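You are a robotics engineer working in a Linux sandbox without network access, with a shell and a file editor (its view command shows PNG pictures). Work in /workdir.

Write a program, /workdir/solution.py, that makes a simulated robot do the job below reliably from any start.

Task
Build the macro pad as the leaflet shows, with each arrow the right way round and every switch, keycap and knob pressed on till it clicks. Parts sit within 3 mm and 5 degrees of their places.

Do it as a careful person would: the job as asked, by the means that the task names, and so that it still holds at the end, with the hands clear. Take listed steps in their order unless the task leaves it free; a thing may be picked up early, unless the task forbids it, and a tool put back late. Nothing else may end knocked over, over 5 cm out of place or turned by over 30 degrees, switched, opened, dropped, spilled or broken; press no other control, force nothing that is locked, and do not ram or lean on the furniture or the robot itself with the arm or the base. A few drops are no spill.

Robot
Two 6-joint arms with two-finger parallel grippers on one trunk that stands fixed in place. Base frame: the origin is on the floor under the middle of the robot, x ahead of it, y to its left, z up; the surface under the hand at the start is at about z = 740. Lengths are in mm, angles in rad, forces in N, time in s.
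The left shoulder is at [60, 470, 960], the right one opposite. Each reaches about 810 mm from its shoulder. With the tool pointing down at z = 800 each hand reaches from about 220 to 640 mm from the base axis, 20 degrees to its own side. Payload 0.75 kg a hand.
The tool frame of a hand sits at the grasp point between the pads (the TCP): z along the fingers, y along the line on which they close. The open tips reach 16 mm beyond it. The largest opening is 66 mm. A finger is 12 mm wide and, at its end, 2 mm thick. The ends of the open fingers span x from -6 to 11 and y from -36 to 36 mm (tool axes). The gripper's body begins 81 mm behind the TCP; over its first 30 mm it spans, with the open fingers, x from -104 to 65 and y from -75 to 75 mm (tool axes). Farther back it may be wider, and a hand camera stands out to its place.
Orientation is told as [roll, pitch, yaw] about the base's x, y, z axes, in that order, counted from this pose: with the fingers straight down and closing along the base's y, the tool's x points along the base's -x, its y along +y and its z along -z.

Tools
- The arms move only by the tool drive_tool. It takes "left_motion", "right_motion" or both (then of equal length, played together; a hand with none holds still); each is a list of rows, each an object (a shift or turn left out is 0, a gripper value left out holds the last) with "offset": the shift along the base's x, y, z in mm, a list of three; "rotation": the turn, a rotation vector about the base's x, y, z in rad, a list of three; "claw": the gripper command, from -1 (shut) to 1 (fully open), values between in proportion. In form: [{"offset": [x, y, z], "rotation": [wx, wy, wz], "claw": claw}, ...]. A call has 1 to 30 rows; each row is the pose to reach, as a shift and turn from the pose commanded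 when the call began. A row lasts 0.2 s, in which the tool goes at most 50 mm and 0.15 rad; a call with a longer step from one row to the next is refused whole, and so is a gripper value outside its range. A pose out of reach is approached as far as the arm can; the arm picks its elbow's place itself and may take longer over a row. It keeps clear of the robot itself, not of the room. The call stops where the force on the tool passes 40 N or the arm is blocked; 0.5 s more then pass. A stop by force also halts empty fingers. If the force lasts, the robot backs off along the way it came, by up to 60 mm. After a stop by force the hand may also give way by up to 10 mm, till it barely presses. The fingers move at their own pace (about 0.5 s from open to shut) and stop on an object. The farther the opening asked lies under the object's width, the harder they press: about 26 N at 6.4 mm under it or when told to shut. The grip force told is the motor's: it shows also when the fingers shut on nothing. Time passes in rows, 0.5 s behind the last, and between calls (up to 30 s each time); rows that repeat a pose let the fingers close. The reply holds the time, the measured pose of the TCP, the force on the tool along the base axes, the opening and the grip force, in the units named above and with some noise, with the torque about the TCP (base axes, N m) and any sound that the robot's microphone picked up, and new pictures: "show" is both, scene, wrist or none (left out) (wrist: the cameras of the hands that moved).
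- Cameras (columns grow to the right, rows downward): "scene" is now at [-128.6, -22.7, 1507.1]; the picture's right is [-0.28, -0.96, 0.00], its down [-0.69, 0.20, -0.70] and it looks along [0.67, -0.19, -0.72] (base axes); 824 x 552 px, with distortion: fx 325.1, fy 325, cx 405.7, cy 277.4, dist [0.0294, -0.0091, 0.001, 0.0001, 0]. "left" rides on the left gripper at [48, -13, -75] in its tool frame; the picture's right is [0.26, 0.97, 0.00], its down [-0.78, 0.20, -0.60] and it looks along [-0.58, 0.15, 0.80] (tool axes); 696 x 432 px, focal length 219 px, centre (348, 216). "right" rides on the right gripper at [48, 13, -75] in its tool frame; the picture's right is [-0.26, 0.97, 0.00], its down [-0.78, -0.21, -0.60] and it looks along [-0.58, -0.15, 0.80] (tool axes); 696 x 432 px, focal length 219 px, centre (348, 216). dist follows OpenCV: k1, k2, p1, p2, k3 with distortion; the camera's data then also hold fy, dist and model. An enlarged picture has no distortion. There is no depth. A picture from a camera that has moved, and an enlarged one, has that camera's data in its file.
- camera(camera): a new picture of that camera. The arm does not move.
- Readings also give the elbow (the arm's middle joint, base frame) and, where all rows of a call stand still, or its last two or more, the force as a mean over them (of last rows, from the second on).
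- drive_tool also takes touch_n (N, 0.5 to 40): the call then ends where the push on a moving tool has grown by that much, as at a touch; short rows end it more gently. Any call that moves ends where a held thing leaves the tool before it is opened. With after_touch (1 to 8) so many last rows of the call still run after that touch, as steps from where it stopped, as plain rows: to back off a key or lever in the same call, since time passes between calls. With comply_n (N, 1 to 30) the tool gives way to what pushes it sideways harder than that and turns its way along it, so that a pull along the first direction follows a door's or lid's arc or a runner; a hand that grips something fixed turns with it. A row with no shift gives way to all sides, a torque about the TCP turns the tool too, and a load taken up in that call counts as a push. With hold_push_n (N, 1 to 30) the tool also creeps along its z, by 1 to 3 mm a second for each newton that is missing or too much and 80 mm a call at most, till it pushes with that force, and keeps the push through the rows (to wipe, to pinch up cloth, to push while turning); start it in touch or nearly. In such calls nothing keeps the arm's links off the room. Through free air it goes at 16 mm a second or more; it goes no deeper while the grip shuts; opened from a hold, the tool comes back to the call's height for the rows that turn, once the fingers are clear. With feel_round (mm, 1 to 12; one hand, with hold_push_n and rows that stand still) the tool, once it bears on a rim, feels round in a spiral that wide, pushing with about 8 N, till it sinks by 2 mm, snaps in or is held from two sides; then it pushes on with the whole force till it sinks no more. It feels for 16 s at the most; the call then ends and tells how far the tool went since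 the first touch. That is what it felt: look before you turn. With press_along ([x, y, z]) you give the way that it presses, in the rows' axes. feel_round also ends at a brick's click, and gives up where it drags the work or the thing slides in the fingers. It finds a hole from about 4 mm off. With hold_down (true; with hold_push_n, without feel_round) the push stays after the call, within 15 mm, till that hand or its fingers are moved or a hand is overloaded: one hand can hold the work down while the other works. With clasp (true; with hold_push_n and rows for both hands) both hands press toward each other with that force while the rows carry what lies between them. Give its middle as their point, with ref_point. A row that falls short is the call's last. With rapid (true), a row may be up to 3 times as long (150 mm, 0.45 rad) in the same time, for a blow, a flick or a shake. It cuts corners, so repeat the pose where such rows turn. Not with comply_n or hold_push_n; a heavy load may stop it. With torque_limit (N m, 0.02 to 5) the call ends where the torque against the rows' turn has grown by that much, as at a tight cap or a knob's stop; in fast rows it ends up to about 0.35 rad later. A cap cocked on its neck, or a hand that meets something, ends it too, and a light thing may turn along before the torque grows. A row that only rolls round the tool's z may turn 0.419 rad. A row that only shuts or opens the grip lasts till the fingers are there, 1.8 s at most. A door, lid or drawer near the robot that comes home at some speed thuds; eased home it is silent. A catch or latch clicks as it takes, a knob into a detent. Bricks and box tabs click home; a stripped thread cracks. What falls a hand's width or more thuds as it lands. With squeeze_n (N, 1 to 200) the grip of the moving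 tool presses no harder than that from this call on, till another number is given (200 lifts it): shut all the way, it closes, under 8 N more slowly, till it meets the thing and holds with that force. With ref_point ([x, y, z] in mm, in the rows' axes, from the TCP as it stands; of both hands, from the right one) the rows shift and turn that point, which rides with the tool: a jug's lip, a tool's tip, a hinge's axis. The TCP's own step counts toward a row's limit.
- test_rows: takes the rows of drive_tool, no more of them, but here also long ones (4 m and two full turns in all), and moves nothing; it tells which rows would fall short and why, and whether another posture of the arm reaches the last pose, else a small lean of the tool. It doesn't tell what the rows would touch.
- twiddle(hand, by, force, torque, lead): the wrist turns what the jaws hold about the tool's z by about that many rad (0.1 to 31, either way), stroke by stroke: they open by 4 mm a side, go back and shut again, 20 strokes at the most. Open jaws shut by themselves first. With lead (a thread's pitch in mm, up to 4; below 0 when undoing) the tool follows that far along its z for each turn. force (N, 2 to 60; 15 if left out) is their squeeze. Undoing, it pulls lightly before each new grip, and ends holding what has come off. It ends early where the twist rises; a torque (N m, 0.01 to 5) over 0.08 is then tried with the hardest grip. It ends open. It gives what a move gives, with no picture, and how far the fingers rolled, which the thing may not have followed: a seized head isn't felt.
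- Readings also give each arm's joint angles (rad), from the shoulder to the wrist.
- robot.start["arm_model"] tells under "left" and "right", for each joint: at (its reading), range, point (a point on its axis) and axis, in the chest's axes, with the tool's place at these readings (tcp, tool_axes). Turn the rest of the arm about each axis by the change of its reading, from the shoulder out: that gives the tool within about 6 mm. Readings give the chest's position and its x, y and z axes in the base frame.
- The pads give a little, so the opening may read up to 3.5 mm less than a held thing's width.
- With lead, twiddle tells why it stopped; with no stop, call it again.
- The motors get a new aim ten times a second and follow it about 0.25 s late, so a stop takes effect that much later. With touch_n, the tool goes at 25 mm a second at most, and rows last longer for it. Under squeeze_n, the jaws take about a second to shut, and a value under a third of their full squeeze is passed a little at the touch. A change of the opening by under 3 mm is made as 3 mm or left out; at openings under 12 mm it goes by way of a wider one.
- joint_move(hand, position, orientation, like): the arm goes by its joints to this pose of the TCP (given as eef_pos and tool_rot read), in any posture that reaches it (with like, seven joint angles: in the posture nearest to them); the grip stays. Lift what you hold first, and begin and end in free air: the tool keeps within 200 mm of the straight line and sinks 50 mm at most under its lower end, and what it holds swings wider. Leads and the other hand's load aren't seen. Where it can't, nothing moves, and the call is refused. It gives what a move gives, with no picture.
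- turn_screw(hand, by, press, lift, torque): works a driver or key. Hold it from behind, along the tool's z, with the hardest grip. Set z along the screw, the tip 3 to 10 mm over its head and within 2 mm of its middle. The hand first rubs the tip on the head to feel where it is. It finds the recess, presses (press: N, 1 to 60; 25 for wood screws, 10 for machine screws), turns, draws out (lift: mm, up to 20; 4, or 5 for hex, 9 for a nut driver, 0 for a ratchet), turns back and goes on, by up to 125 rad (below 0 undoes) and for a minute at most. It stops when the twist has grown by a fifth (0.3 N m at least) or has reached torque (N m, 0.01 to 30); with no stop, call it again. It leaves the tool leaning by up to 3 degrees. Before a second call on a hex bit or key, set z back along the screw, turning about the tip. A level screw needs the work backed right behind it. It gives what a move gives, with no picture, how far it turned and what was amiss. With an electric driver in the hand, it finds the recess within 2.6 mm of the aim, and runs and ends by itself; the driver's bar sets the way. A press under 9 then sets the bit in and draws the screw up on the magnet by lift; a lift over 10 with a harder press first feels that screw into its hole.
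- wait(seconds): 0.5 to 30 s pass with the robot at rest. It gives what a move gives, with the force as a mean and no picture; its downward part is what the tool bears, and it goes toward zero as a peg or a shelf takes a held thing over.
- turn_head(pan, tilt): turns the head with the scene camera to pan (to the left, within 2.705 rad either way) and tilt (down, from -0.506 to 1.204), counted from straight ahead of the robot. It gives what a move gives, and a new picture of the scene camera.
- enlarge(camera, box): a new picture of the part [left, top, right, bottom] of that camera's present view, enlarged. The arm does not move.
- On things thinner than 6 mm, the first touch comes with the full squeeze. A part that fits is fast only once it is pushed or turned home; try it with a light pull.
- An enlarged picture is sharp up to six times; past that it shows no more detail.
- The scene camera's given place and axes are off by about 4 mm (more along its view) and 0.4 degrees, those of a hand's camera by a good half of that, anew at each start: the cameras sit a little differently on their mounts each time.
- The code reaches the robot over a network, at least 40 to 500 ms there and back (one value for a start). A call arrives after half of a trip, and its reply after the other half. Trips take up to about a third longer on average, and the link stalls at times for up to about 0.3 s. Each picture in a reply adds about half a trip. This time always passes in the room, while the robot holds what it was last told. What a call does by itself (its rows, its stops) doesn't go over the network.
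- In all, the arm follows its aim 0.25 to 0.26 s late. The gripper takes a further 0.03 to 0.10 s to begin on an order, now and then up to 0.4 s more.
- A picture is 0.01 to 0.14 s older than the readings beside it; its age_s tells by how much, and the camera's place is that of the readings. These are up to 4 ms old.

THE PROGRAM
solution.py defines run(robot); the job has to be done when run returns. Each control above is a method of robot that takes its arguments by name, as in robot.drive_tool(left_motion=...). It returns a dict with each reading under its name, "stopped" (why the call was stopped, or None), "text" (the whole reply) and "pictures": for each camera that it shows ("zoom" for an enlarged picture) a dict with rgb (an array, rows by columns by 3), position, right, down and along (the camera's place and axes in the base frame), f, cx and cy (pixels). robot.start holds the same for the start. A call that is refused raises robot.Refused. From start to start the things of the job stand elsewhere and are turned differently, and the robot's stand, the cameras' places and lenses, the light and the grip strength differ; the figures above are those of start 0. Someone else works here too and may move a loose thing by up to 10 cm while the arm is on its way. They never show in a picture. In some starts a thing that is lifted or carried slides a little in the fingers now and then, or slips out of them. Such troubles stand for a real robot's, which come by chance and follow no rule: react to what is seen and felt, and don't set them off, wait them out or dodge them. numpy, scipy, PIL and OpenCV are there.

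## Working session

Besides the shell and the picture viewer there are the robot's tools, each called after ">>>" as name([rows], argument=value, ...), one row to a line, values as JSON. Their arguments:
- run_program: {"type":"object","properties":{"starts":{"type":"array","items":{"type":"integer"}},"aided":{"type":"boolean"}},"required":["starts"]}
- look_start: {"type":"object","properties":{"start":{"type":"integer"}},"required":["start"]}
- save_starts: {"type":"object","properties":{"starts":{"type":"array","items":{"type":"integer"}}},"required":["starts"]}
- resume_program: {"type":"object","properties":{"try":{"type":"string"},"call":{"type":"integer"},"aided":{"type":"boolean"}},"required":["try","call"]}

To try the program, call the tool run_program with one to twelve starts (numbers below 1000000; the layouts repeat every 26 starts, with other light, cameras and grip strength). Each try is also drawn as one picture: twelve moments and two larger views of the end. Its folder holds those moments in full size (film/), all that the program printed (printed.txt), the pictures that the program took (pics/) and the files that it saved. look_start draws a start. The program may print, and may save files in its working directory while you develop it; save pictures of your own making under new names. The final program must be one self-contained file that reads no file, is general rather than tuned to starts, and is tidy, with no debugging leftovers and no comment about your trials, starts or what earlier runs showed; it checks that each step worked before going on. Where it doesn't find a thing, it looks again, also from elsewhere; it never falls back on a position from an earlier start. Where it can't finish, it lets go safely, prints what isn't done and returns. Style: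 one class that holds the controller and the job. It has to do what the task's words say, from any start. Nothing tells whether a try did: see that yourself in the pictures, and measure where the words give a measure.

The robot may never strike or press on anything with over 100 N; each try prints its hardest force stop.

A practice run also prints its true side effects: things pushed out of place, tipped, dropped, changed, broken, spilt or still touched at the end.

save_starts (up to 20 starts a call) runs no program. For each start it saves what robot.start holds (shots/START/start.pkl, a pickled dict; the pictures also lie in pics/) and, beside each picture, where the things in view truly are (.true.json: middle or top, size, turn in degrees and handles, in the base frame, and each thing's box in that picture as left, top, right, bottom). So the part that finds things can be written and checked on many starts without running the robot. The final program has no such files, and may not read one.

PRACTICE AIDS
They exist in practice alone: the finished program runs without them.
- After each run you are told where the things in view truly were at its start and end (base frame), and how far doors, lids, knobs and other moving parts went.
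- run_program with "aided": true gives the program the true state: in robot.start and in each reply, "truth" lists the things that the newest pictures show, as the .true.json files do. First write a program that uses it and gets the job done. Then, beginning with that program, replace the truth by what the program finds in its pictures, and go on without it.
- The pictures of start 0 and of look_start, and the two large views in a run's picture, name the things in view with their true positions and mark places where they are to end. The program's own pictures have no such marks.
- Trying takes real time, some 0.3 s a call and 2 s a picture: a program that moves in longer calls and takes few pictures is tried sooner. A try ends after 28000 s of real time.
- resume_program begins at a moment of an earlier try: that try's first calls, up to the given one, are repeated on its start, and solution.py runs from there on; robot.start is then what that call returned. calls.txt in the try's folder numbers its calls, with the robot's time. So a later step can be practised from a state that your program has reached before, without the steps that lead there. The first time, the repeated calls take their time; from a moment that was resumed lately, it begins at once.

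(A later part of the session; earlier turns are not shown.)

```bash
cd /workdir; cat src/m_core.py
```

```text
# ---------------------------------------------------------------- the controller and the job

# The soft joints: stiffness (N mm / rad), and how far (rad) weight and friction hold each one back.
STIFFNESS = np.array([45.0, 260.0, 230.0, 13.0, 120.0, 10.0]) * 1000
SAG = np.array([0.0, 0.018, 0.014, 0.025, 0.0, 0.0])
FRICTION = np.array([0.0015, 0.007, 0.007, 0.0015, 0.004, 0.0025])
LOAD_FRICTION = np.array([0.0, 0.007, 0.001, 0.0, 0.0, 0.0])
SLIDING_FORCE, CORNER_FORCE = 2.0, 0.5

# Deviations of an arm's errors, of the head's, and of a part in the fingers; then covariances of sightings.
ARM_DOUBT = np.array([0.012, 0.02, 0.02, 0.04, 0.04, 0.07, 0.01, 0.01, 1.2])
HEAD_DOUBT = np.array([4, 4, 4, 0.007, 0.007, 0.007])
HOLD_DOUBT, SLIDE_DOUBT = np.array([1.0, 0.4, 0.5, 0.015, 0.03, 0.015]), np.array([3.0, 0.5, 3.0, 0.04, 0.2, 0.1])
SIGHT_DOUBT = np.diag(np.array([0.35, 0.35, 0.35, 0.004, 0.004, 0.002]) ** 2)
WIDER_DOUBT = np.diag(np.array([2.0, 2.0, 2.0, 0.025, 0.025, 0.01]) ** 2)
STRAY_DOUBT = np.diag(np.array([1.5, 1.5, 1.5, 0.03, 0.03, 0.03]) ** 2)

# The first looks of a hand differ in posture: reach, height, turn and tilt of the tool, and the picture's margin.
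GAUGING_VIEWS = (500, 130, 0.0, 0.0, 45), (550, 100, 0.7, -0.15, 25), (520, 110, -0.7, -0.3, 25)


class Mishap(Exception):
    """A step did not work out; the robot takes a fresh look and plans anew."""


class MacroPadBuilder:
    """Sees, plans and moves. A thing's `frame` is None while it is held, built in or not found."""

    def __init__(self, robot):
        self.robot, self.chance, self.snapped = robot, np.random.default_rng(0), False
        self.errors, self.doubt, self.things = np.zeros(0), np.zeros((0, 0)), []
        self.clutter, self.fixtures = np.zeros(BENCH_CELLS, np.float32), np.zeros(BENCH_CELLS, bool)
        self.overview, self.front, self.station = None, None, None
        self.failed_grasps, self.last_places, self.fallen = [], {}, False
        self.met, self.upset = set(), set()
        start = robot.start
        chest = pose(start["chest position"], turn_of(np.array(start["chest axes"]).T))
        self.head = Record(name="scene", slot=self.new_slot(HEAD_DOUBT))
        self.hands = [Record(name=name, arm=arm_of(start["arm_model"][name], chest), slot=self.new_slot(ARM_DOUBT),
                             lag=np.zeros(6), slip=np.zeros(6), load=None, parked=False) for name in ("left", "right")]
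        self.read(start)
        for hand in self.hands:
            hand.lens = view_of(start["pictures"][hand.name])
            hand.told_mount = hand.mount = inverse(hand.reading) @ hand.lens.frame
        self.pad = self.new_thing("case", "case", case_shape(), None)
        self.board = self.new_thing("board", "board", board_shape(), flat(0, 0, CASE_FLOOR))
        self.plate = self.new_thing("plate", "plate", plate_shape(), flat(0, 0, BOARD_TOP))
        switches = [self.new_thing("switch", "switch", switch_shape(), flat(*spot, BOARD_TOP)) for spot in KEY_SPOTS]
        caps = [self.new_thing(colour, "cap", cap_shape(colour), flat(*spot, CAP_SEAT))
                for colour, spot in zip(CAP_MARKS, KEY_SPOTS)]
        knobs = [self.new_thing(colour, "knob", knob_shape(), flat(*spot, KNOB_SEAT))
                 for colour, spot in KNOB_SPOTS.items()]
        for cap in caps:
            cap.symmetry = 4 if CAP_MARKS[cap.name] in ("dot", "square") else 1
        self.steps = [[self.board], [self.plate], switches, caps[1::3], caps[::3] + caps[2::3], knobs]

    # ------------------------------------------------------------ what the robot believes

    def new_slot(self, deviations):
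        slot = slice(len(self.errors), len(self.errors) + len(deviations))
        self.errors, self.doubt = np.pad(self.errors, (0, len(deviations))), np.pad(self.doubt, (0, len(deviations)))
        self.doubt[slot, slot] = np.diag(np.square(deviations))
        return slot

    def new_thing(self, name, sort, shape, seat):
        thing = Record(name=name, kind=sort, shape=shape, seat=seat, frame=None, checked=False, standing=False,
                       seated=False, presses=0, misses=[], slot=self.new_slot(np.ones(6)), **KINDS[sort])
        self.things.append(thing)
        return thing

    def believe(self, thing, frame, deviations):
        thing.frame, thing.checked = frame, False
        self.doubt[thing.slot, :] = self.doubt[:, thing.slot] = 0
        self.loosen(thing, deviations)

    def believe_on_bench(self, thing, place, yaw, place_doubt, yaw_doubt):
        self.believe(thing, flat(*place[:2], TABLE, yaw), [place_doubt, place_doubt, 0.2, 0.002, 0.002, yaw_doubt])

    def loosen(self, thing, deviations):
        self.doubt[thing.slot, thing.slot] += np.diag(np.square(deviations))

    def read(self, reply):
        for hand in self.hands:
            turn = Rotation.from_euler("xyz", reply[hand.name + "_tool_rot"]).as_rotvec()
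            hand.reading = pose(reply[hand.name + "_eef_pos"], turn) @ DOWNWARD
            hand.angles = solve(hand.arm, hand.reading)
            hand.opening = reply[hand.name + "_opening"]
            hand.force = np.array(reply[hand.name + "_contact_force"])
            hand.joints = list(reply[hand.name + "_joint angles"])
        return self.listen(reply)

    def listen(self, reply):
        self.snapped |= any("heard" in line and "snap" in line for line in reply["text"].splitlines())
        return reply

    def joint_effect(self, hand, angles):
        """How the arm's errors (six offsets, two sags under its weight, the hand's length) bend its joints."""
        effect = np.eye(6, 9)
        effect[[1, 2], [6, 7]] = chain(hand.arm, angles)[1][2, 1:3] / 500
        return effect

    def true_tool(self, hand, angles):
        """Where the tool truly is at these joint readings, and how that depends on the arm's errors."""
        effect, errors = self.joint_effect(hand, angles), self.errors[hand.slot]
        tool, slopes = chain(hand.arm, angles + effect @ errors)
        slopes = slopes @ effect
        slopes[:3, 8] = tool[:3, 2]
        return tool @ flat(0, 0, errors[8]), slopes

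    def tool(self, hand):
        return self.true_tool(hand, hand.angles)[0]

    def angles_for(self, hand, tool):
        errors = self.errors[hand.slot]
        angles = solve(hand.arm, tool @ flat(0, 0, -errors[8]))
        return angles - self.joint_effect(hand, angles) @ errors

    def place_view(self, view):
        """Gives a view its camera's true pose and that pose's dependence on the errors."""
        if view.eye is self.head:
            view.frame, view.slopes = moved(view.told, self.errors[self.head.slot]), np.eye(6)
        else:
            view.tool, slopes = self.true_tool(view.eye, solve(view.eye.arm, view.told @ inverse(view.eye.told_mount)))
            view.frame = view.tool @ view.eye.mount
            view.slopes = lever(view.frame[:3, 3] - view.tool[:3, 3]) @ slopes

    def sight_slopes(self, view, thing):
        slopes = np.zeros((6, len(self.errors)))
        slopes[:, thing.slot] = np.eye(6)
        slopes[:, view.eye.slot] = -lever(thing.frame[:3, 3] - view.frame[:3, 3]) @ view.slopes
        return slopes

    def sight_doubt(self, view, thing):
        slopes, depth = self.sight_slopes(view, thing), 0.004 * np.r_[thing.frame[:3, 3] - view.frame[:3, 3], 0, 0, 0]
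        return slopes @ self.doubt @ slopes.T + SIGHT_DOUBT + np.outer(depth, depth)

    def learn(self, view, thing, found):
        """Iterated Kalman update of the cameras' errors and of all poses with one sighting."""
        seen, total = inverse(view.frame) @ found.frame, np.zeros(len(self.errors))
        for _ in range(3):
            slopes = self.sight_slopes(view, thing)
            mix = np.eye(6) + found.firmness @ self.sight_doubt(view, thing)
            gain = self.doubt @ slopes.T @ np.linalg.inv(mix)
            step = gain @ (found.firmness @ (gap(thing.frame, view.frame @ seen) + slopes @ total) + found.pull) - total
            total += step
            self.errors += step
            for other in self.things:
                if other.frame is not None:
                    other.frame = moved(other.frame, step[other.slot])
            self.place_view(view)
        self.doubt -= gain @ found.firmness @ slopes @ self.doubt
        self.doubt = (self.doubt + self.doubt.T) / 2
        thing.frame = view.frame @ seen

    # ------------------------------------------------------------ looking

    def view_from(self, hand):
        """What a hand's camera would see now, without the picture."""
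        view = Record(eye=hand, told=hand.reading @ hand.told_mount, f=hand.lens.f, middle=hand.lens.middle)
        self.place_view(view)
        return view

    def enlarged(self, eye, box):
        return view_of(self.listen(self.robot.enlarge(camera=eye.name, box=box))["pictures"]["zoom"])

    def look(self, hand, points, margin):
        """An enlarged picture of a hand's camera that takes in these points with a margin (mm)."""
        camera = self.view_from(hand)
        size = np.array(hand.lens.rgb.shape[1::-1])
        pixels = np.clip(project(camera, points), 0, size)
        border = margin * camera.f / norm(np.mean(points, 0) - camera.frame[:3, 3])
        half = size / 2 * np.clip(np.max((np.ptp(pixels, axis=0) + 2 * border) / size), 1 / 6, 0.99)
        middle = np.clip((pixels.min(0) + pixels.max(0)) / 2, half, size - half)
        box = np.rint(np.r_[middle - half, middle + half]).astype(int).tolist()
        view = self.enlarged(hand, box)
        view.eye, view.told = hand, view.frame
        self.place_view(view)
        view.screens = placed(finger_solids(hand.opening, 0.8), view.tool)
        return view

    def find_fingers(self, hand):
        """Measures where the hand's camera sits, from the open fingertips in its picture."""
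        shape = fingertips_shape(hand.opening)
        view = self.look(hand, apply(self.tool(hand), shape.corners), 5)
        view.frame, view.screens = hand.mount, []
        starts = search(view, shape, [flat(0, 0, z) for z in (-4, 0, 4)], 45, coarse=2)
        found = max((fit([view], shape, start, [4, 4, 4, 0.005, 0.005, 0.005]) for start in starts),
                    key=lambda result: result.score)
        if found.score > 0.55:
            hand.mount = inverse(found.frame) @ hand.mount
        return found.score > 0.55

    def match_in(self, view, shape, frame, doubt):
        """The best fit of a shape near a pose that is known within a covariance."""
        deviations = np.sqrt(np.diag(doubt))
        scale = view.f / norm(frame[:3, 3] - view.frame[:3, 3])
        reach = min(3 * norm(deviations[:3]) * scale, 240)
        radius = norm(shape.corners).max()
        step = max(7 / (radius * scale), 0.04)
        count = int(min(2.5 * deviations[5], 0.8) / step)
        turns = step * np.arange(-count, count + 1)
        starts = [frame]
        if reach > 12 or len(turns) > 1:
            starts += search(view, shape, [moved(frame, np.r_[0, 0, 0, 0, 0, turn]) for turn in turns], reach,
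                             coarse=3 if scale * radius > 45 else 2)
        results = [fit([view], shape, start, 2 * doubt, (18, 9, 5, 3), frame) for start in starts]
        return max(results, key=lambda result: result.score)

    def screened(self, view, thing, place):
        """The view, with the other things near a place as screens."""
        others = [other for other in self.lying(thing) if norm(other.frame[:3, 3] - place) < 130]
        screens = [solid for other in others for solid in placed(other.shape.solids, other.frame)]
        return view.but(screens=view.screens + screens)

    @staticmethod
    def misses_at(thing, place):
        """How often a close look has failed to confirm a thing at about this place."""
        return sum(norm(miss - place[:2]) < 12 for miss in thing.misses)

    @staticmethod
    def forget_misses(thing, place):
        thing.misses = [miss for miss in thing.misses if norm(miss - place[:2]) >= 12]

    def confirms(self, found, thing):
        doubts = self.misses_at(thing, thing.frame[:3, 3]) + 1.5 * (thing.checked or tilt_of(thing.frame) > 0.5)
        return found.score >= thing.near_score - 0.05 * min(doubts, 2)

    def match_widely(self, view, thing, doubt, found):
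        """The best fit of a large thing if its pose and the arm's errors are less well known than was thought."""
        results = [self.match_in(view, thing.shape, moved(thing.frame, np.r_[depth * view.frame[:3, 2], 0, 0, 0]),
                                 doubt + WIDER_DOUBT) for depth in (-4, 4)]
        results.append(fit([view], thing.shape, found.frame, 2 * (doubt + WIDER_DOUBT), (18, 9, 5, 3), thing.frame))
        return max(results, key=lambda result: result.score)

    def locate(self, view, thing):
        """Looks for a thing where it is believed to be, and learns from what the view shows of it."""
        screened, doubt = self.screened(view, thing, thing.frame[:3, 3]), self.sight_doubt(view, thing)
        found = self.match_in(screened, thing.shape, thing.frame, doubt)
        if thing.kind == "cap" and thing.symmetry == 1:
            thing.frame = thing.frame @ self.arrow_turn(screened, thing, found.frame)
            found = self.match_in(screened, thing.shape, thing.frame, doubt)
        if not thing.lean and found.score < 0.58:
            wider = self.match_widely(screened, thing, doubt, found)
            if wider.score > max(found.score, thing.near_score) + 0.05:
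                found = wider
                self.loosen(view.eye, ARM_DOUBT / 3)
        if not self.confirms(found, thing):
            return False
        self.learn(view, thing, found)
        self.forget_misses(thing, thing.frame[:3, 3])
        return True

    @staticmethod
    def arrow_turn(view, cap, frame):
        """The quarter turn that lays the model's arrow on the arrow that is seen."""
        return max((flat(0, 0, 0, quarter * np.pi / 2) for quarter in range(4)),
                   key=lambda turn: fit([view], cap.shape, frame @ turn, [0.3, 0.3, 0.3, 0.01, 0.01, 0.02], (4,)).score)

    def sight(self, hand, thing):
        """Looks closely at a thing that may have shifted a little."""
        self.loosen(thing, [2.2, 2.2, 0, 0, 0, 0.02 if not thing.lean else 0.06])
        margin = 2.5 * np.sqrt(np.trace(self.sight_doubt(self.view_from(hand), thing)[:3, :3]))
        view = self.look(hand, apply(thing.frame, thing.shape.corners), margin)
        if hand.load is not None:
            view.screens += placed(hand.load.shape.solids, view.tool @ hand.hold)
        if not self.locate(view, thing):
            thing.misses.append(thing.frame[:2, 3])
            raise Mishap(f"the {thing.name} is not where it was")

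    def see_load(self, hand):
        """Measures how a part sits in the fingers: as it was taken, unless it has slid. Tells if it could."""
        thing = hand.load
        view = self.look(hand, apply(self.tool(hand) @ hand.hold, thing.shape.corners), 8)
        start = view.tool @ hand.first_hold
< truncated lines 277-326 >
...place)
        taken = np.reshape([middle_of(*known) for known in self.small_parts()], (-1, 3))
        sightings = [found for found in fit_stray(view, thing, place, levels)
                     if np.all(norm(taken - middle_of(thing, found.frame)) > 10) and found.frame[2, 3] < TABLE + 60]
        return [view], sightings[:4]

    def inspect(self, thing, place):
        """Finds out how a small part lies at a place, if it is there; unless it stands upright, from two sides."""
        def support(found):
            found.fits = [self.match_in(view, thing.shape, found.frame, STRAY_DOUBT) for view in views]
            return sum(map(evidence, found.fits)) * (1.3 if found.resting else 1)

        thing.frame, tries = None, self.misses_at(thing, place)
        thing.misses.append(place[:2])
        way = unit(apply(flat(0, 0, 0, 2.4 * tries), (0.5 * (tries > 0), 0, -1)))
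        views, sightings = self.spot(thing, place, [way])
        if not sightings:
            return False
        best = sightings[0]
        if best.resting and upright_on_bench(best.frame):
            if best.score < thing.near_score - 0.03 * min(tries, 2):
                return False
            self.believe_on_bench(thing, best.frame[:3, 3], yaw_of(best.frame), 2, 0.1)
        elif best.score > 0.33:
            ways = unit(np.outer((1, -1), unit(best.frame[:3, 2] * [1, 1, 0] + 1e-6)) - UP)
            more_views, more_sightings = self.spot(thing, middle_of(thing, best.frame), ways)
            views += more_views
            best = max(sightings + more_sightings, key=support)
            if np.mean([found.score * (found.count > 60) for found in best.fits]) < 0.42 - 0.02 * min(tries, 2):
                return False
            self.believe(thing, best.frame, [2, 2, 0.5, 0.04, 0.04, 0.08] if best.resting else [3, 3, 3, 0.1, 0.1, 0.1])
            for view in views:
                self.place_view(view)
                self.locate(view, thing)
        if thing.frame is not None:
            thing.checked = True
            self.forget_misses(thing, place)
        return thing.frame is not None

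    def unlikelihood(self, thing, place):
        """Grows with each vain look at a place, and where the bench held other clutter before the thing was moved."""
        return self.misses_at(thing, place) + 4 * (self.fixtures[bench_cells(place)] and thing.name in self.met)

    def follow_leads(self, view, thing, near):
        """Inspects the patches of a small part's colour that a view shows, on the bench or on the pad."""
        bench = bench_map(view, TABLE + 8)
        known = covered(view, bench.height, [apply(frame, other.shape.corners) for other, frame in self.small_parts()])
        leads = []
        for place, merit in stray_leads(bench, thing, known | (self.clutter > 40), near):
            above = on_level(view, project(view, place), TABLE + CASE_RIM + 6)
            place = above if self.beside(self.pad, above, 9) else place
            leads.append((merit / (1 + 2 * self.unlikelihood(thing, place)), place))
        return any(self.inspect(thing, place) for _, place in sorted(leads, key=lambda lead: -lead[0])[:3])

    def search_for(self, thing, everywhere):
        """Looks for a missing thing where it fell on the pad, in the head's last view, and then all over the bench
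        and the pad from close by."""
        near = self.last_places.get(thing.name, np.array([450.0, 0.0, TABLE]))
        below = np.r_[near[:2], TABLE + CASE_RIM + 6]
        if thing.lean and self.fallen and self.beside(self.pad, below, 9) and self.inspect(thing, below):
            return
        if thing.lean and self.follow_leads(self.overview, thing, near) or not everywhere:
            return
        posts = itertools.product((380, 620), (-330, -120, 120, 330), [TABLE])
        for post in sorted(posts, key=lambda post: norm(post - near)):
            view = self.look_down(np.array(post), 300, 115)
            if view:
                self.find_things(view)
                if thing.frame is not None or thing.lean and self.follow_leads(view, thing, near):
                    return
        if thing.lean and self.pad.frame is not None:
            for place in apply(self.pad.frame, list(itertools.product((-48, -16, 16, 48), (-16, 16), [CASE_RIM + 8]))):
                if self.inspect(thing, place):
                    return

    def scene_view(self):
        """The whole bench from the head, put together from six enlarged pictures."""
        whole = view_of(self.read(self.robot.turn_head(pan=0.0, tilt=0.85))["pictures"]["scene"])
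        size = np.array(whole.rgb.shape[1::-1]) / 6
        middle = project(whole, (500, 0, TABLE))
        corners = [middle + (size - 4) * (column, row) for column in (-1.5, -0.5, 0.5) for row in (-1, 0)]
        boxes = [np.rint(np.r_[corner - 2, corner - 2 + size]).astype(int).tolist() for corner in corners]
        view = stitched([self.enlarged(self.head, box) for box in boxes])
        view.eye, view.told = self.head, view.frame
        self.place_view(view)
        return view

    def adopt(self, view, things, sightings):
        """Takes the best sightings as the places of things that look alike."""
        def merit(found):
            return found.score - 0.04 * max(self.unlikelihood(thing, found.frame[:3, 3]) for thing in things)

        sightings = [found for found in sightings if merit(found) >= things[0].far_score]
        seen_from = inverse(view.frame)
        for thing, found in zip(things, sorted(sightings, key=merit, reverse=True)):
            perched = thing.kind in ("board", "plate")
            found.frame = view.frame @ seen_from @ found.frame
            if perched:
                self.believe(thing, found.frame, [30, 30, 8, 0.3, 0.3, 0.3])
            else:
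                self.believe_on_bench(thing, found.frame[:3, 3], yaw_of(found.frame), 30, 0.1)
            self.learn(view, thing, found)
            self.loosen(thing, np.multiply(perched, [0, 0, 3, 0.04, 0.04, 0]))

    def find_things(self, view):
        """Searches a view for all things whose place is not known: the large ones from the top down, then the rest."""
        for thing in self.missing()[::-1]:
            if not thing.lean:
                bench = bench_map(view, TABLE + 10)
                self.adopt(view, [thing], distinct(fit_large(self.screened(view, thing, place), thing, place, yaw)
                                                   for place, yaw in large_leads(bench, thing)))
        bench = bench_map(view, TABLE + 10)
        for name in dict.fromkeys(thing.name for thing in self.missing() if thing.lean):
            alike = [thing for thing in self.missing() if thing.name == name]
            known = covered(view, bench.height, [apply(thing.frame, thing.shape.corners) for thing in self.lying()])
            self.adopt(view, alike, distinct(fit_small(self.screened(view, alike[0], place), alike[0], place, merit)
                                             for place, merit in small_leads(bench, alike[0], known)))

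    def survey(self, just_seen=()):
        """Clears the view, forgets where things were and finds them anew."""
        for hand in self.hands:
            self.park(hand)
        view = self.overview = self.scene_view()
        for thing in self.lying(*just_seen):
            thing.frame = None
        self.find_things(view)
        bodies = [apply(thing.frame, thing.shape.corners) for thing in self.lying()]
        self.clutter = clutter_of(bench_map(view, TABLE), covered(view, TABLE, bodies), view.frame[:3, 3])
        if self.front is None and bodies:
            self.front = np.concatenate(bodies)[:, 0].min() - 6

    # ------------------------------------------------------------ moving

    def command(self, hand):
        """The pose to ask for so that the joints come to their planned angles in spite of weight and friction."""
        levers = -chain(hand.arm, hand.plan)[1][2] / 500
        friction = hand.slip * (FRICTION + LOAD_FRICTION * np.abs(levers))
        return chain(hand.arm, hand.plan - SAG * levers + friction + hand.lag)[0]

    def reset_aim(self, hand):
        """Sets the commanded pose outright, since rows only tell changes to it."""
        hand.plan = hand.angles
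        hand.aim = self.command(hand)
        turn = Rotation.from_matrix((hand.aim @ DOWNWARD)[:3, :3]).as_euler("xyz")
        try:
            self.read(self.robot.joint_move(hand=hand.name, position=hand.aim[:3, 3].tolist(),
                                            orientation=turn.tolist(), like=hand.joints))
        except self.robot.Refused:
            hand.aim = hand.reading

    def drive(self, hand, stops, opening=None, pace=38.0):
        """Leads a hand through postures (joint angles), in rows of at most `pace` mm."""
        aims = []
        for stop in stops:
            last = hand.plan
            speeds = np.array([chain(hand.arm, angles)[1] @ (stop - last) for angles in np.linspace(last, stop, 3)])
            count = int(max(norm(speeds[:, :3]).max() / pace, norm(speeds[:, 3:]).max() / 0.115)) + 1
            for hand.plan in np.linspace(last, stop, count + 1)[1:]:
                hand.slip = np.clip(hand.slip + (stop - last) / count / 0.001, -1, 1)
                aims.append(self.command(hand))
        while aims:
            origin, rows = hand.aim, []
            while aims and len(rows) < 30 and (not rows or norm(rows[-1]["rotation"]) < 1.6):
                step = gap(hand.aim, aims[0])
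                excess = max(norm(step[:3]) / 49, norm(step[3:]) / 0.145)
                hand.aim = aims.pop(0) if excess <= 1 else moved(hand.aim, step / np.ceil(excess))
                step = gap(origin, hand.aim)
                rows.append({"offset": step[:3].tolist(), "rotation": step[3:].tolist()})
            if opening is not None:
                rows[0]["claw"] = opening / 33 - 1
            reply = self.read(self.robot.drive_tool(**{hand.name + "_motion": rows}))
            if hand.load is not None:
                self.last_places[hand.load.name] = self.tool(hand)[:3, 3]
            if reply["stopped"]:
                hand.plan, hand.aim, hand.lag = hand.angles, hand.reading, np.zeros(6)
                raise Mishap(reply["stopped"])
            if hand.load is not None and not self.holds(hand):
                hand.plan = solve(hand.arm, hand.aim) if aims else hand.plan
                raise Mishap(f"the {hand.load.name} has slipped out")

    @staticmethod
    def holds(hand):
        return hand.opening > 0.85 * hand.load.least

    def travel(self, hand, *tools, opening=None):
        stops = [self.angles_for(hand, tool) for tool in tools]
        self.drive(hand, stops + stops[-1:] * 2, opening)

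    def grip(self, hand, opening):
        self.drive(hand, [hand.plan] * 3, opening)

    def bearing(self, hand, tool, force):
        """The posture to aim for so that the tool, held back at this pose, exerts a force."""
        angles = self.angles_for(hand, tool)
        return angles + np.asarray(force, float) @ chain(hand.arm, angles)[1][:3] / STIFFNESS

    def way_down(self, hand, goal, height):
        """Postures that come down on a pose so that every joint slides the same way each time."""
        target = self.angles_for(hand, goal)
        above = self.angles_for(hand, raised(goal, height)) - target
        slack = np.where(above < -0.001, -1, 1) * np.maximum([0.002, 0, 0.007, 0.003, 0, 0.003] - np.abs(above), 0)
        return [target + share * (above + slack) for share in (1, 1, 0.55, 0.2, 0, 0, 0)]

    def learn_lag(self, hand, share):
        hand.lag = np.clip(hand.lag + share * np.clip(hand.plan - hand.angles, -0.012, 0.012), -0.012, 0.012)

    def settle(self, hand, goal, within, tries, height=12.0):
        """Comes down on a pose again and again, learning how the joints trail, until the tool is near enough:
        across the fingers' line, along it and in height. Tells if the hand is free, not held up by something."""
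        axes = np.array([np.cross(goal[:3, 1], UP), goal[:3, 1], UP])
        for _ in range(tries):
            self.drive(hand, self.way_down(hand, goal, height))
            error = gap(goal, self.tool(hand))
            misses, held_up = np.abs(axes @ error[:3]) / within, hand.force[2] > 11 and error[2] > 1.5
            if held_up or norm(misses[:2]) < 1 and misses[2] < 1 and norm(error[3:]) < 0.015:
                break
            self.learn_lag(hand, 0.6)
        if norm(error[:2]) > 4.5 or abs(error[2]) > (6 if held_up else 9):
            raise Mishap("the hand does not get to its place")
        return not held_up

    def headroom(self, hand, tool):
        """How far a pose has to be raised so that the hand and its load pass over everything on the bench."""
        points = hand_points(hand.opening)
        if hand.load is not None:
            points = np.r_[points, apply(hand.hold, hand.load.shape.corners)]
        points = apply(tool, points)
        tops = np.clip(cv2.dilate(self.clutter, disc(16))[bench_cells(points)] + 22, 50, 115)
        return max((TABLE + tops - points[:, 2]).max(), 0)

    def way_across(self, hand, goal):
        """Postures that lead from over the hand's place to over a goal."""
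        here = self.true_tool(hand, hand.plan)[0]
        step = gap(here, goal)
        if norm(step[:2]) < 12 and norm(step[3:]) < 0.15:
            return []
        start, end = (self.angles_for(hand, raised(tool, self.headroom(hand, tool))) for tool in (here, goal))
        count = 2 + int(max(norm(step[:3]) / 60, np.abs(end - start).max() / 0.45))
        tools = [self.true_tool(hand, angles)[0] for angles in np.linspace(start, end, count)]
        lifts = maximum_filter1d([self.headroom(hand, tool) for tool in tools], 3)
        return [self.angles_for(hand, raised(tool, lift)) for tool, lift in zip(tools, lifts)]

    def park(self, hand):
        """Takes a hand to its own side, out of the head's view and the other hand's way; with a load, it stays low
        over the bench."""
        if not hand.parked:
            goal = flat(270, 0.92 * hand.arm.shoulder[1], 1020) @ DOWNWARD
            if hand.load is not None:
                goal = flat(440, 0.9 * hand.arm.shoulder[1], TABLE) @ DOWNWARD
                goal = raised(goal, self.headroom(hand, goal))
            self.drive(hand, self.way_across(hand, goal) + [self.angles_for(hand, goal)])
            hand.parked = hand.load is None

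    def fly(self, hand, goal, opening=None):
        """Takes a hand over everything on the bench to a pose in free air."""
        self.park(self.hands[hand is self.hands[0]])
        hand.parked, hand.lag = False, 0.6 * hand.lag
        self.drive(hand, self.way_across(hand, goal) + self.way_down(hand, goal, 10), opening)
        error = gap(goal, self.tool(hand))
        if norm(error[:3]) > 18 or norm(error[3:]) > 0.12:
            raise Mishap("the arm has fallen short")
        self.learn_lag(hand, 0.4)
```

```bash
cd /workdir; cat e21.py; ./mk.sh; cat e21.py >> solution.py; sed -n 275,328p src/m_core.py
```

```text
class XQ(XP):
    "lets what is held go at random moments"
    def drive(s,h,stops,opening=None,**kw):
        if not hasattr(s,'luck'): s.luck=np.random.default_rng(int(abs(s.hands[0].reading[0,3])*1000));s.left=4;s.busy=False
        t=h.load
        p=0 if t is None or s.busy or s.left==0 or opening is not None else 0.5 if t is s.pad and kw and s.left>=3 else 0.02
        if s.luck.random()>=p: return super().drive(h,stops,opening,**kw)
        s.left-=1;s.busy=True
        try:
            super().drive(h,stops[:int(s.luck.integers(1,len(stops)+1))],**kw)
            import traceback
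            where='/'.join(f.name for f in traceback.extract_stack()[-5:-1] if f.name!='drive')
            log(s.at(),'DROP',t.name,where,s.tool(h)[:3,3].round());s.tries=getattr(s,'tries',[])+[f'({t.kind} drop in {where.split("/")[-1]})']
            h.load=None;super().drive(h,[h.angles]*2,min(h.opening+6,66))
            super().drive(h,[s.angles_for(h,raised(s.tool(h),20))]*2);h.load=t;s.grip(h,0)
        finally: s.busy=False
        view = self.look(hand, apply(self.tool(hand) @ hand.hold, thing.shape.corners), 8)
        start = view.tool @ hand.first_hold
        spread = lever(start[:3, 3] - apply(view.tool, (3, 0, 13))) @ np.kron(np.eye(2), view.tool[:3, :3])
        firm, slid = (self.match_in(view, thing.shape, start, spread @ np.diag(doubt ** 2) @ spread.T)
                      for doubt in (HOLD_DOUBT, SLIDE_DOUBT))
        found = slid if slid.score > firm.score + 0.06 else firm
        if found.score < 0.75 * thing.near_score:
            return False
        hand.hold = inverse(view.tool) @ found.frame
        if found is slid:
            hand.first_hold = hand.hold
        return True

    def look_down(self, place, distance, margin, ways=(-UP,)):
        """An enlarged picture of a place along one of some ways, by the better hand, or None if neither safely can."""
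        options = []
        for hand, farther in itertools.product(self.hands, (0, 45)):
            tools = SLANTED_TOOLS[SLANTS[:, 2] == 0]
            cameras = tools @ hand.mount
            tools = shifted(tools, place - apply_each(cameras, [(distance + farther) * UP])[:, 0])
            crowd = crowding(tools, 66, self.lying(), np.where(self.clutter > 90, 300, self.clutter))
            cost = strain(hand.arm, tools) + crowd + OUT_OF_REACH * (crowd > 9) + farther / 15 \
                - 12 * np.max(ways @ cameras[:, :3, 2].T, 0)
            options.append(Record(cost=cost.min(), hand=hand, tool=tools[cost.argmin()]))
        best = min(options, key=lambda option: option.cost)
        if best.cost > OUT_OF_REACH / 2:
            return None
        self.fly(best.hand, best.tool, 66)
        return self.look(best.hand, np.array([place]), margin)

    def small_parts(self):
        """The small parts whose poses are known, built in or not, with these poses."""
        return [(thing, self.pad.frame @ thing.seat if thing.seated else thing.frame) for thing in self.things
                if thing.lean and (thing.frame is not None or thing.seated and self.pad.frame is not None)]

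    @staticmethod
    def beside(thing, place, distance):
        return thing.frame is not None and distance_to(apply(inverse(thing.frame), place), thing.boxes) < distance

    def spot(self, thing, place, ways):
        """A close view of a place, and the likeliest ways in which it shows a small part that is not yet known."""
        view = self.look_down(place, 165, 30, ways)
        if view is None:
            return [], []
        neighbours = [other for other in self.lying(thing) if self.beside(other, place, 25)]
        for other in neighbours:
            self.loosen(other, [1, 1, 0, 0, 0, 0.01])
            self.locate(view, other)
        view.cues, view.known = {}, [point for other in neighbours for point in
                                     apply(other.frame, edge_points(view, other.shape, other.frame, 3.0).local)]
        levels = [TABLE, TABLE + PLATE_TOP] if self.pad in neighbours else [TABLE]
        view = self.screened(view, thing, place)
        taken = np.reshape([middle_of(*known) for known in self.small_parts()], (-1, 3))
        sightings = [found for found in fit_stray(view, thing, place, levels)
```

```bash
cd /workdir; cat src/o_job.py
```

```text
    # ------------------------------------------------------------ handling

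    def take(self, thing, way):
        """Grips a thing in the planned way; gives False if a close look shows that the plan needs making anew."""
        hand, planned = way.hand, thing.frame @ way.grasp
        opening = self.opening_for(thing, planned, way.width)
        self.failed_grasps.append(planned)
        self.fly(hand, raised(planned, 28), opening)
        self.sight(hand, thing)
        self.failed_grasps.pop()
        goal = thing.frame @ way.grasp
        change = gap(planned, goal)
        if self.check_laid(hand, thing) or norm(change[:3]) > 9 or norm(change[3:]) > 0.15:
            return False
        self.failed_grasps.append(goal)
        if not self.settle(hand, raised(goal, 14), (2.2, 2.2, 2.5), 3, 8):
            raise Mishap(f"something is in the way to the {thing.name}")
        self.settle(hand, goal, (1.2, 2.0, 1.1), 4, 14)
        self.grip(hand, 0)
        if not thing.least < hand.opening < way.width + 1.2:
            self.grip(hand, opening if hand.opening > 4 else 0)
            raise Mishap(f"the fingers have missed the {thing.name}")
        self.failed_grasps.pop()
        off = gap(np.eye(4), inverse(goal) @ self.tool(hand))
        hand.hold = hand.first_hold = inverse(way.grasp @ pose(off[:3] * [1, 0, 1], off[3:] * [0, 1, 0]))
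        hand.load, hand.setbacks, thing.frame, thing.presses, self.snapped = thing, 0, None, 0, False
        return True

    def let_go(self, hand):
        """Eases off, opens a little and draws back upward; gives the pose that the part was left in."""
        thing, tool = hand.load, self.tool(hand)
        if self.holds(hand):
            self.drive(hand, [hand.angles] * 2)
        hand.load = None
        self.grip(hand, min(hand.opening + (5 if thing.lean else 9), 66))
        self.travel(hand, raised(tool, 3), raised(tool, 28))
        return tool @ hand.hold

    def put_down(self, hand, spot=None):
        """Leaves what a hand holds on a spot of the bench, or else wherever that is easy."""
        tool = (self.free_spot(hand) if spot is None else spot) @ inverse(hand.hold)
        self.fly(hand, raised(tool, 16))
        if spot is not None and self.see_load(hand):
            tool = spot @ inverse(hand.hold)
        self.travel(hand, *[raised(tool, height) for height in (12, 8, 5, 2, 0, -1.2)])
        self.leave_on_bench(hand)

    def leave_on_bench(self, hand):
        thing = hand.load
        left = self.let_go(hand)
        self.believe_on_bench(thing, middle_of(thing, left), yaw_of(left), 2, 0.04)

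    def shift(self, thing, way):
        """Moves a part to a free spot of the bench."""
        if way.cost >= OUT_OF_REACH:
            self.station = None
            raise Mishap(f"the {thing.name} is out of reach")
        if self.take(thing, way):
            if way.rough:
                self.upset.add(thing.name)
            self.put_down(way.hand, way.stop)

    def move_pad(self, way):
        """Clears the way and slides the pad to its station, leaning on it as hard as the bench holds it back."""
        passage = [Record(frame=frames[0], boxes=self.pad.boxes[:2]) for frames in self.passage(way.stop[None])]
        loose, near = self.in_the_way(way.stop[None])
        for thing in itertools.compress(loose, near[0]):
            onward = self.seat_costs(thing, (way.stop @ thing.seat)[None])[0]
            self.shift(thing, self.best_way(thing, onward, passage))
        if self.in_the_way(way.stop[None])[1].any() or not self.take(self.pad, way):
            return
        hand, shift = way.hand, gap(passage[0].frame, way.stop)
        pull = SLIDING_FORCE * shift[:3] / norm(shift * [1, 1, 0, 0, 0, 40])
        stops = [self.bearing(hand, step.frame @ inverse(hand.hold), pull) for step in passage[1:]]
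        self.drive(hand, stops + stops[-1:] * 2, pace=12)
        self.leave_on_bench(hand)
        self.loosen(self.pad, [5, 5, 0, 0, 0, 0.1])
        self.sight(hand, self.pad)
        self.station = self.pad.frame

    def seat_for(self, hand):
        """The pose on its seat that suits a held part best, in the pad's frame, and what it costs."""
        thing = hand.load
        seats = thing.seat @ np.array([flat(x, y, 0, yaw) for x, y, yaw in all_round(thing.symmetry)])
        tools = self.pad.frame @ seats @ inverse(hand.hold)
        cost = 1.5 * strain(hand.arm, tools, thing.lean, 0.5) + self.neighbour_costs(thing, tools)
        return seats[cost.argmin()], cost.min()

    def blind_share(self, hand, tool):
        """How much of the pad's rim a hand's camera could not see from a pose, past the fingers and their load."""
        view = Record(frame=tool @ hand.mount, f=hand.lens.f, middle=hand.lens.middle, rgb=hand.lens.rgb)
        corners = apply(self.pad.frame, rectangle(132, 64, CASE_RIM))
        rim = np.linspace(corners, np.roll(corners, 1, 0), 8, endpoint=False).reshape(-1, 3)
        screens = placed(finger_solids(hand.opening, 0.8), tool) + placed(hand.load.shape.solids, tool @ hand.hold)
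        return np.mean(hidden(rim, view.frame[:3, 3], screens) | ~inside(view, project(view, rim)))

    def hover(self, hand, height, aside=0.0):
        """Holds a part over its seat, or about so far beside it, and measures both; gives the seat's pose."""
        offsets = [(0, 0), (0, 1), (0, -1)] + list(itertools.product((-0.8, 0.8), (-0.8, 0, 0.8)))
        for _ in range(3):
            seat, cost = self.seat_for(hand)
            if cost >= OUT_OF_REACH:
                raise Mishap(f"the seat of the {hand.load.name} is out of reach")
            posts = np.array([seat @ flat(x * aside, y * aside, height) @ inverse(hand.hold) for x, y in offsets])
            blind = np.array([self.blind_share(hand, tool) for tool in self.pad.frame @ posts])
            post = posts[np.argmin(strain(hand.arm, self.pad.frame @ posts, 0, 0.5) + 15 * blind ** 2 + norm(offsets))]
            goal, hold = self.pad.frame @ post, hand.hold
            self.fly(hand, goal)
            if not self.see_load(hand):
                raise Mishap(f"the {hand.load.name} sits badly in the fingers")
            self.sight(hand, self.pad)
            change = gap(goal @ hand.hold, self.pad.frame @ post @ hold)
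            if norm(change[:3]) < 9 and norm(change[3:]) < 0.1:
                break
        return self.pad.frame @ seat

    def height_over(self, hand, seat):
        return (self.tool(hand) @ hand.hold - seat)[2, 3]

    def lay_in(self, hand):
        """Lowers the board into the case; the plate, which has less play, is led into a corner of the case first."""
        def tipped(short, height, share):
            share *= thing is self.plate
            turn = share * np.array([-0.115 * side, -0.052, 0])
            return seat @ pose((share * short, -share * side * short, height), turn) @ inverse(hand.hold)

        thing, seat = hand.load, self.hover(hand, 42, 62)
        side, rim = np.sign(apply(inverse(seat), hand.arm.shoulder)[1]), CASE_RIM - thing.seat[2, 3]
        self.fly(hand, tipped(1.6, 24, 1))
        self.see_load(hand)
        self.settle(hand, tipped(1.6, rim + 1.6, 1), (0.9, 0.9, 1.3), 3, 8)
        way = [tipped(short, rim + 0.3, 1) for short in (1.6, 0.9, 0.2, -0.5, -1.2, -1.2, -1.2)]
        way += [tipped(-1.2, share * (rim + 1.8) - 1.5, share) for share in np.r_[np.linspace(0.9, 0, 10), 0, 0]]
        push = CORNER_FORCE * (thing is self.plate) * seat[:3, :2] @ (-1, side)
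        self.drive(hand, [self.bearing(hand, tool, min(step / 5, 1) * push) for step, tool in enumerate(way)])
        self.believe(thing, self.let_go(hand), [1, 1, 2, 0.04, 0.03, 0.02])
        self.sight(hand, thing)
        self.check_laid(hand, thing)

    def check_laid(self, hand, thing):
        """Counts the board or the plate in if a close look shows all its corners at their places."""
        def offset():
            return np.abs(apply(inverse(self.pad.frame @ thing.seat) @ thing.frame, corners) - corners).max()

        corners = rectangle(124, 56, 0)
        if thing is self.remaining()[0] and not thing.lean and self.pad.frame is not None and offset() < 9:
            self.sight(hand, self.pad)
            if offset() < 2.8:
                self.count_in(thing)
        return thing.seated

    def count_in(self, thing):
        """From now on the part is a piece of the pad."""
        thing.seated, thing.standing, thing.frame, self.snapped = True, False, None, False
        self.pad.shape = combined([(self.pad.shape, np.eye(4)), (thing.shape, thing.seat)])
        self.pad.boxes = np.r_[self.pad.boxes, thing.boxes + np.r_[thing.seat[:3, 3], 0, 0, 0, 0]]
        if thing is self.plate:
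            self.pad.grasps, self.pad.width, self.pad.least = thing.seat @ thing.grasps, thing.width, thing.least

    def feel_in(self, hand, seat):
        """Tips the part, sets it on the rim of its seat, slides it till its low side catches, and rights it."""
        thing, inward = hand.load, unit((hand.arm.shoulder - seat[:3, 3]) * [1, 1, 0])
        low = inward if thing.kind == "knob" else unit(seat[:3, :2] @ np.where(inward @ seat[:3, :2] < 0, -1, 1))
        sense = 1 if thing.kind == "switch" else -1
        weight, push = -5 * UP, sense * (2.2 * low + 1.2 * inward)

        def tipped(short, height, share=1.0):
            step = np.r_[(thing.drop + height) * UP - short * sense * low, share * thing.lean * np.cross(UP, low)]
            return moved(seat, step) @ inverse(hand.hold)

        self.settle(hand, tipped(2.3, 3.5), (0.9, 0.9, 1.5), 3, 10)
        self.drive(hand, [self.bearing(hand, tipped(2.3, height), share * weight)
                          for height, share in ((2, 0), (0.5, 0), (0, 0.3), (0, 0.7), (0, 1), (0, 1), (0, 1))])
        self.drive(hand, [self.bearing(hand, tipped(2.3 * max(1 - 1.6 * share, 0), 0), weight + share * push)
                          for share in np.r_[np.linspace(0.08, 1, 13), 1, 1]])
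        self.drive(hand, [self.bearing(hand, tipped(0, -share, 1 - share), weight + min(2 - 1.6 * share, 1) * push)
                          for share in np.r_[np.linspace(0.15, 1, 7), 1, 1]])

    def follow_down(self, hand, seat):
        """Follows a part straight down as long as it sinks freely; gives how high it then stands."""
        upright = moved(seat, (self.tool(hand) @ hand.hold - seat)[:3, 3] * [1, 1, 0]) @ inverse(hand.hold)
        last = np.inf
        while 2.5 < (height := self.height_over(hand, seat)) < last - 1:
            depths, last = np.linspace(height, max(height - 4, 0.5), 3), height
            stops = [self.bearing(hand, raised(upright, depth), -2 * UP) for depth in depths]
            self.drive(hand, stops + stops[-1:] * 2)
        return height

    def press(self, hand, forces):
        """Pushes straight down, harder and harder, till something snaps."""
        start = self.tool(hand)
        for force in forces:
            if not self.snapped:
                self.drive(hand, [self.bearing(hand, raised(start, (self.tool(hand) - start)[2, 3]), -force * UP)] * 4)

    def stands_on_seat(self, thing, frame):
        """Whether a switch or a knob has sunk onto its seat, where it would jam if it were pulled off again."""
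        if thing.kind not in ("switch", "knob") or self.pad.frame is None:
            return False
        offset = inverse(self.pad.frame @ thing.seat) @ frame
        return norm(offset[:2, 3]) < 6 and offset[2, 3] < 0.55 * thing.drop and tilt_of(offset) < 0.35

    def press_home(self, thing):
        """Pushes with the shut fingertips on a part that stands on its seat."""
        seat, top = self.pad.frame @ thing.seat, thing.shape.corners[:, 2].max()
        way = self.way_of(thing, self.reach_costs(thing.grasps, seat[None])[0] + (TILTS / 0.2) ** 2, 0)
        hand, tip = way.hand, apply(way.grasp, (3.5 - np.clip(40 * way.grasp[2, 0], -4.9, 4.9), 0, FINGERTIP))
        touch = thing.seat @ moved(way.grasp, (top + 1) * UP - tip)
        self.fly(hand, raised(self.pad.frame @ touch, 20), 0)
        self.sight(hand, self.pad)
        goal = self.pad.frame @ touch
        self.settle(hand, raised(goal, 6), (1.5, 1.5, 2.5), 3, 12)
        self.drive(hand, [self.bearing(hand, raised(goal, height), -force * UP)
                          for height, force in ((4, 0), (2, 0), (0, 0), (-1, 1), (-3, 2), (-3, 2), (-3, 2))])
        self.press(hand, (9, 16, 22, 27))
        thing.presses += 1
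        thing.standing = thing.presses < 3 and (self.tool(hand) - goal)[2, 3] > -5
        if self.snapped:
            self.count_in(thing)
        self.drive(hand, [hand.angles] * 2)
        self.travel(hand, raised(self.tool(hand), 25))
        if not thing.seated:
            raise Mishap(f"the {thing.name} does not snap")

    def leave_on_seat(self, hand):
        """Lets go of a part that has snapped on or stands on its seat, and tells if it did."""
        thing = hand.load
        if self.snapped and not thing.seated:
            self.count_in(thing)
        thing.standing = not thing.seated and self.stands_on_seat(thing, self.tool(hand) @ hand.hold)
        if thing.seated or thing.standing:
            self.let_go(hand)
        return hand.load is None

    def snap_on(self, hand):
        thing = hand.load
        for _ in range(3):
            seat = self.hover(hand, thing.drop + 20)
            self.feel_in(hand, seat)
            if self.follow_down(hand, seat) < 7:
                self.press(hand, (7, 14) if thing.kind == "knob" else (7, 14, 20))
            if self.leave_on_seat(hand):
                return
            self.drive(hand, [hand.angles] * 2)
            self.travel(hand, raised(self.tool(hand), thing.drop + 4))
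        hand.setbacks += 1
        raise Mishap(f"the {thing.name} does not find its seat")

    # ------------------------------------------------------------ the job

    def prepare(self):
        """Finds the things, and has each hand look at the large ones to learn how its readings are off."""
        for hand in self.hands:
            self.reset_aim(hand)
        self.survey()
        large = sorted((thing for thing in self.lying() if not thing.lean), key=lambda thing: thing is not self.plate)
        for hand in self.hands[::-1]:
            seen = []
            for thing, (reach, height, turn, tilt, margin) in zip(large, GAUGING_VIEWS):
                outward = (thing.frame[:3, 3] - hand.arm.shoulder) * [1, 1, 0]
                place = hand.arm.shoulder + outward * min(1, reach / norm(outward))
                post = flat(*place[:2], TABLE + height, np.arctan2(outward[1], outward[0]) + turn)
                self.fly(hand, post @ pose(turn=(0, tilt, 0)) @ DOWNWARD, 66)
                if thing is large[0]:
                    self.find_fingers(hand)
                if self.locate(self.look(hand, apply(thing.frame, thing.shape.corners), margin), thing):
                    seen.append(thing)
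        self.survey(seen)
        self.fixtures = self.clutter > 0
        self.met = {thing.name for thing in self.things if thing.lean} - {thing.name for thing in self.missing()}

    def build_in(self, hand):
        if hand.load.lean:
            self.snap_on(hand)
        else:
            self.lay_in(hand)
            self.station = None
            self.survey()

    def find(self, parts):
        """Gives those of some parts whose places are known, after a search for the pad and for any that is missing."""
        for everywhere in (False, True):
            for thing in {thing.name: thing for thing in [self.pad] + parts if thing in self.missing()}.values():
                if self.overview is not None:
                    self.search_for(thing, everywhere)
            found = [thing for thing in parts if thing not in self.missing()]
            self.overview = None
            if self.pad.frame is not None and len(found) >= (len(parts) if self.fallen and not everywhere else 1):
                self.fallen = False
                return found
            if not everywhere:
                self.survey()
        for thing in self.things:
            thing.misses = thing.misses[-2:]
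        raise Mishap(f"the {(self.pad if found else parts[0]).name} is not to be seen")

    def advance(self, thing):
        """Does the next thing that brings a part nearer to its seat."""
        for twin in self.remaining():
            if twin.name == thing.name and not thing.standing and self.stands_on_seat(twin, thing.frame):
                thing.seat, twin.seat = twin.seat, thing.seat
        if thing.standing or thing.presses < 3 and self.stands_on_seat(thing, thing.frame):
            thing.standing, thing.frame = True, None
            return self.press_home(thing)
        if thing.lean and thing.name in self.upset and not thing.checked:
            if not self.inspect(thing, middle_of(thing, thing.frame)):
                raise Mishap(f"the {thing.name} is not where it was")
            return
        way = self.best_way(thing, self.onward_costs(thing))
        direct = way.stop is None and not way.rough and way.cost < OUT_OF_REACH
        unsettled = self.station is None or norm(gap(self.station, self.pad.frame) * [1, 1, 0, 0, 0, 120]) > 15
        if unsettled and not self.astray(thing) and (thing.lean or not direct or way.cost > 1.5 * DETOUR):
            slide = self.best_station()
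            if slide.cost < self.station_costs(self.pad.frame[None])[0]:
                return self.move_pad(slide)
            self.station = self.pad.frame
        if not direct:
            self.shift(thing, way)
        elif self.take(thing, way):
            self.build_in(way.hand)

    def draw_back(self, hand):
        if hand.load is self.pad:
            self.let_go(hand)
        if hand.load is not None and hand.load.lean:
            self.leave_on_seat(hand)
        if hand.load is not None and not self.holds(hand):
            self.upset.add(hand.load.name)
            hand.load, self.fallen = None, True
        if not hand.parked:
            self.travel(hand, self.tool(hand), raised(self.tool(hand), 30))
            self.reset_aim(hand)

    def recover(self, parts):
        """Draws the hands back, takes a fresh look, and goes on with what a hand still holds."""
        for hand in self.hands:
            self.draw_back(hand)
        self.survey()
        for hand in self.hands:
            if hand.load is not None:
                hand.setbacks += 1
                due = hand.load in parts and self.pad.frame is not None
                if due and hand.setbacks == 1 and self.seat_for(hand)[1] < 15:
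                    self.build_in(hand)
                else:
                    self.put_down(hand)

    def build(self):
        """Works through the leaflet's steps, and gives up after too much effort without progress."""
        efforts, ready, shaken, thing = Counter(), False, False, self.pad
        while self.remaining() and efforts[len(self.remaining())] < 60:
            step = next(step for step in self.steps if self.remaining()[0] in step)
            parts = [part for part in step if not part.seated]
            efforts[len(self.remaining())] += 1
            try:
                if shaken:
                    self.recover(parts)
                    shaken = False
                elif not ready:
                    self.prepare()
                    ready = True
                else:
                    thing = self.next_part(self.find(parts))
                    self.advance(thing)
            except (Mishap, self.robot.Refused, ValueError, cv2.error) as mishap:
                print(f"Trouble: {mishap}")
                efforts[len(self.remaining())] += 3
                self.upset.add(thing.name)
                shaken = True

    def finish(self):
        """Puts down what the hands still hold, takes them away, and tells what is not done."""
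        for hand in self.hands:
            with contextlib.suppress(Mishap, self.robot.Refused):
                if hand.load is not None:
                    self.draw_back(hand)
                if hand.load is not None:
                    self.put_down(hand)
            with contextlib.suppress(Mishap, self.robot.Refused):
                self.park(hand)
        left = ", ".join(thing.name for thing in self.remaining())
        print(f"Not built in: {left}" if left else "The macro pad is built.")

    def run(self):
        try:
            self.build()
        finally:
            self.finish()
```

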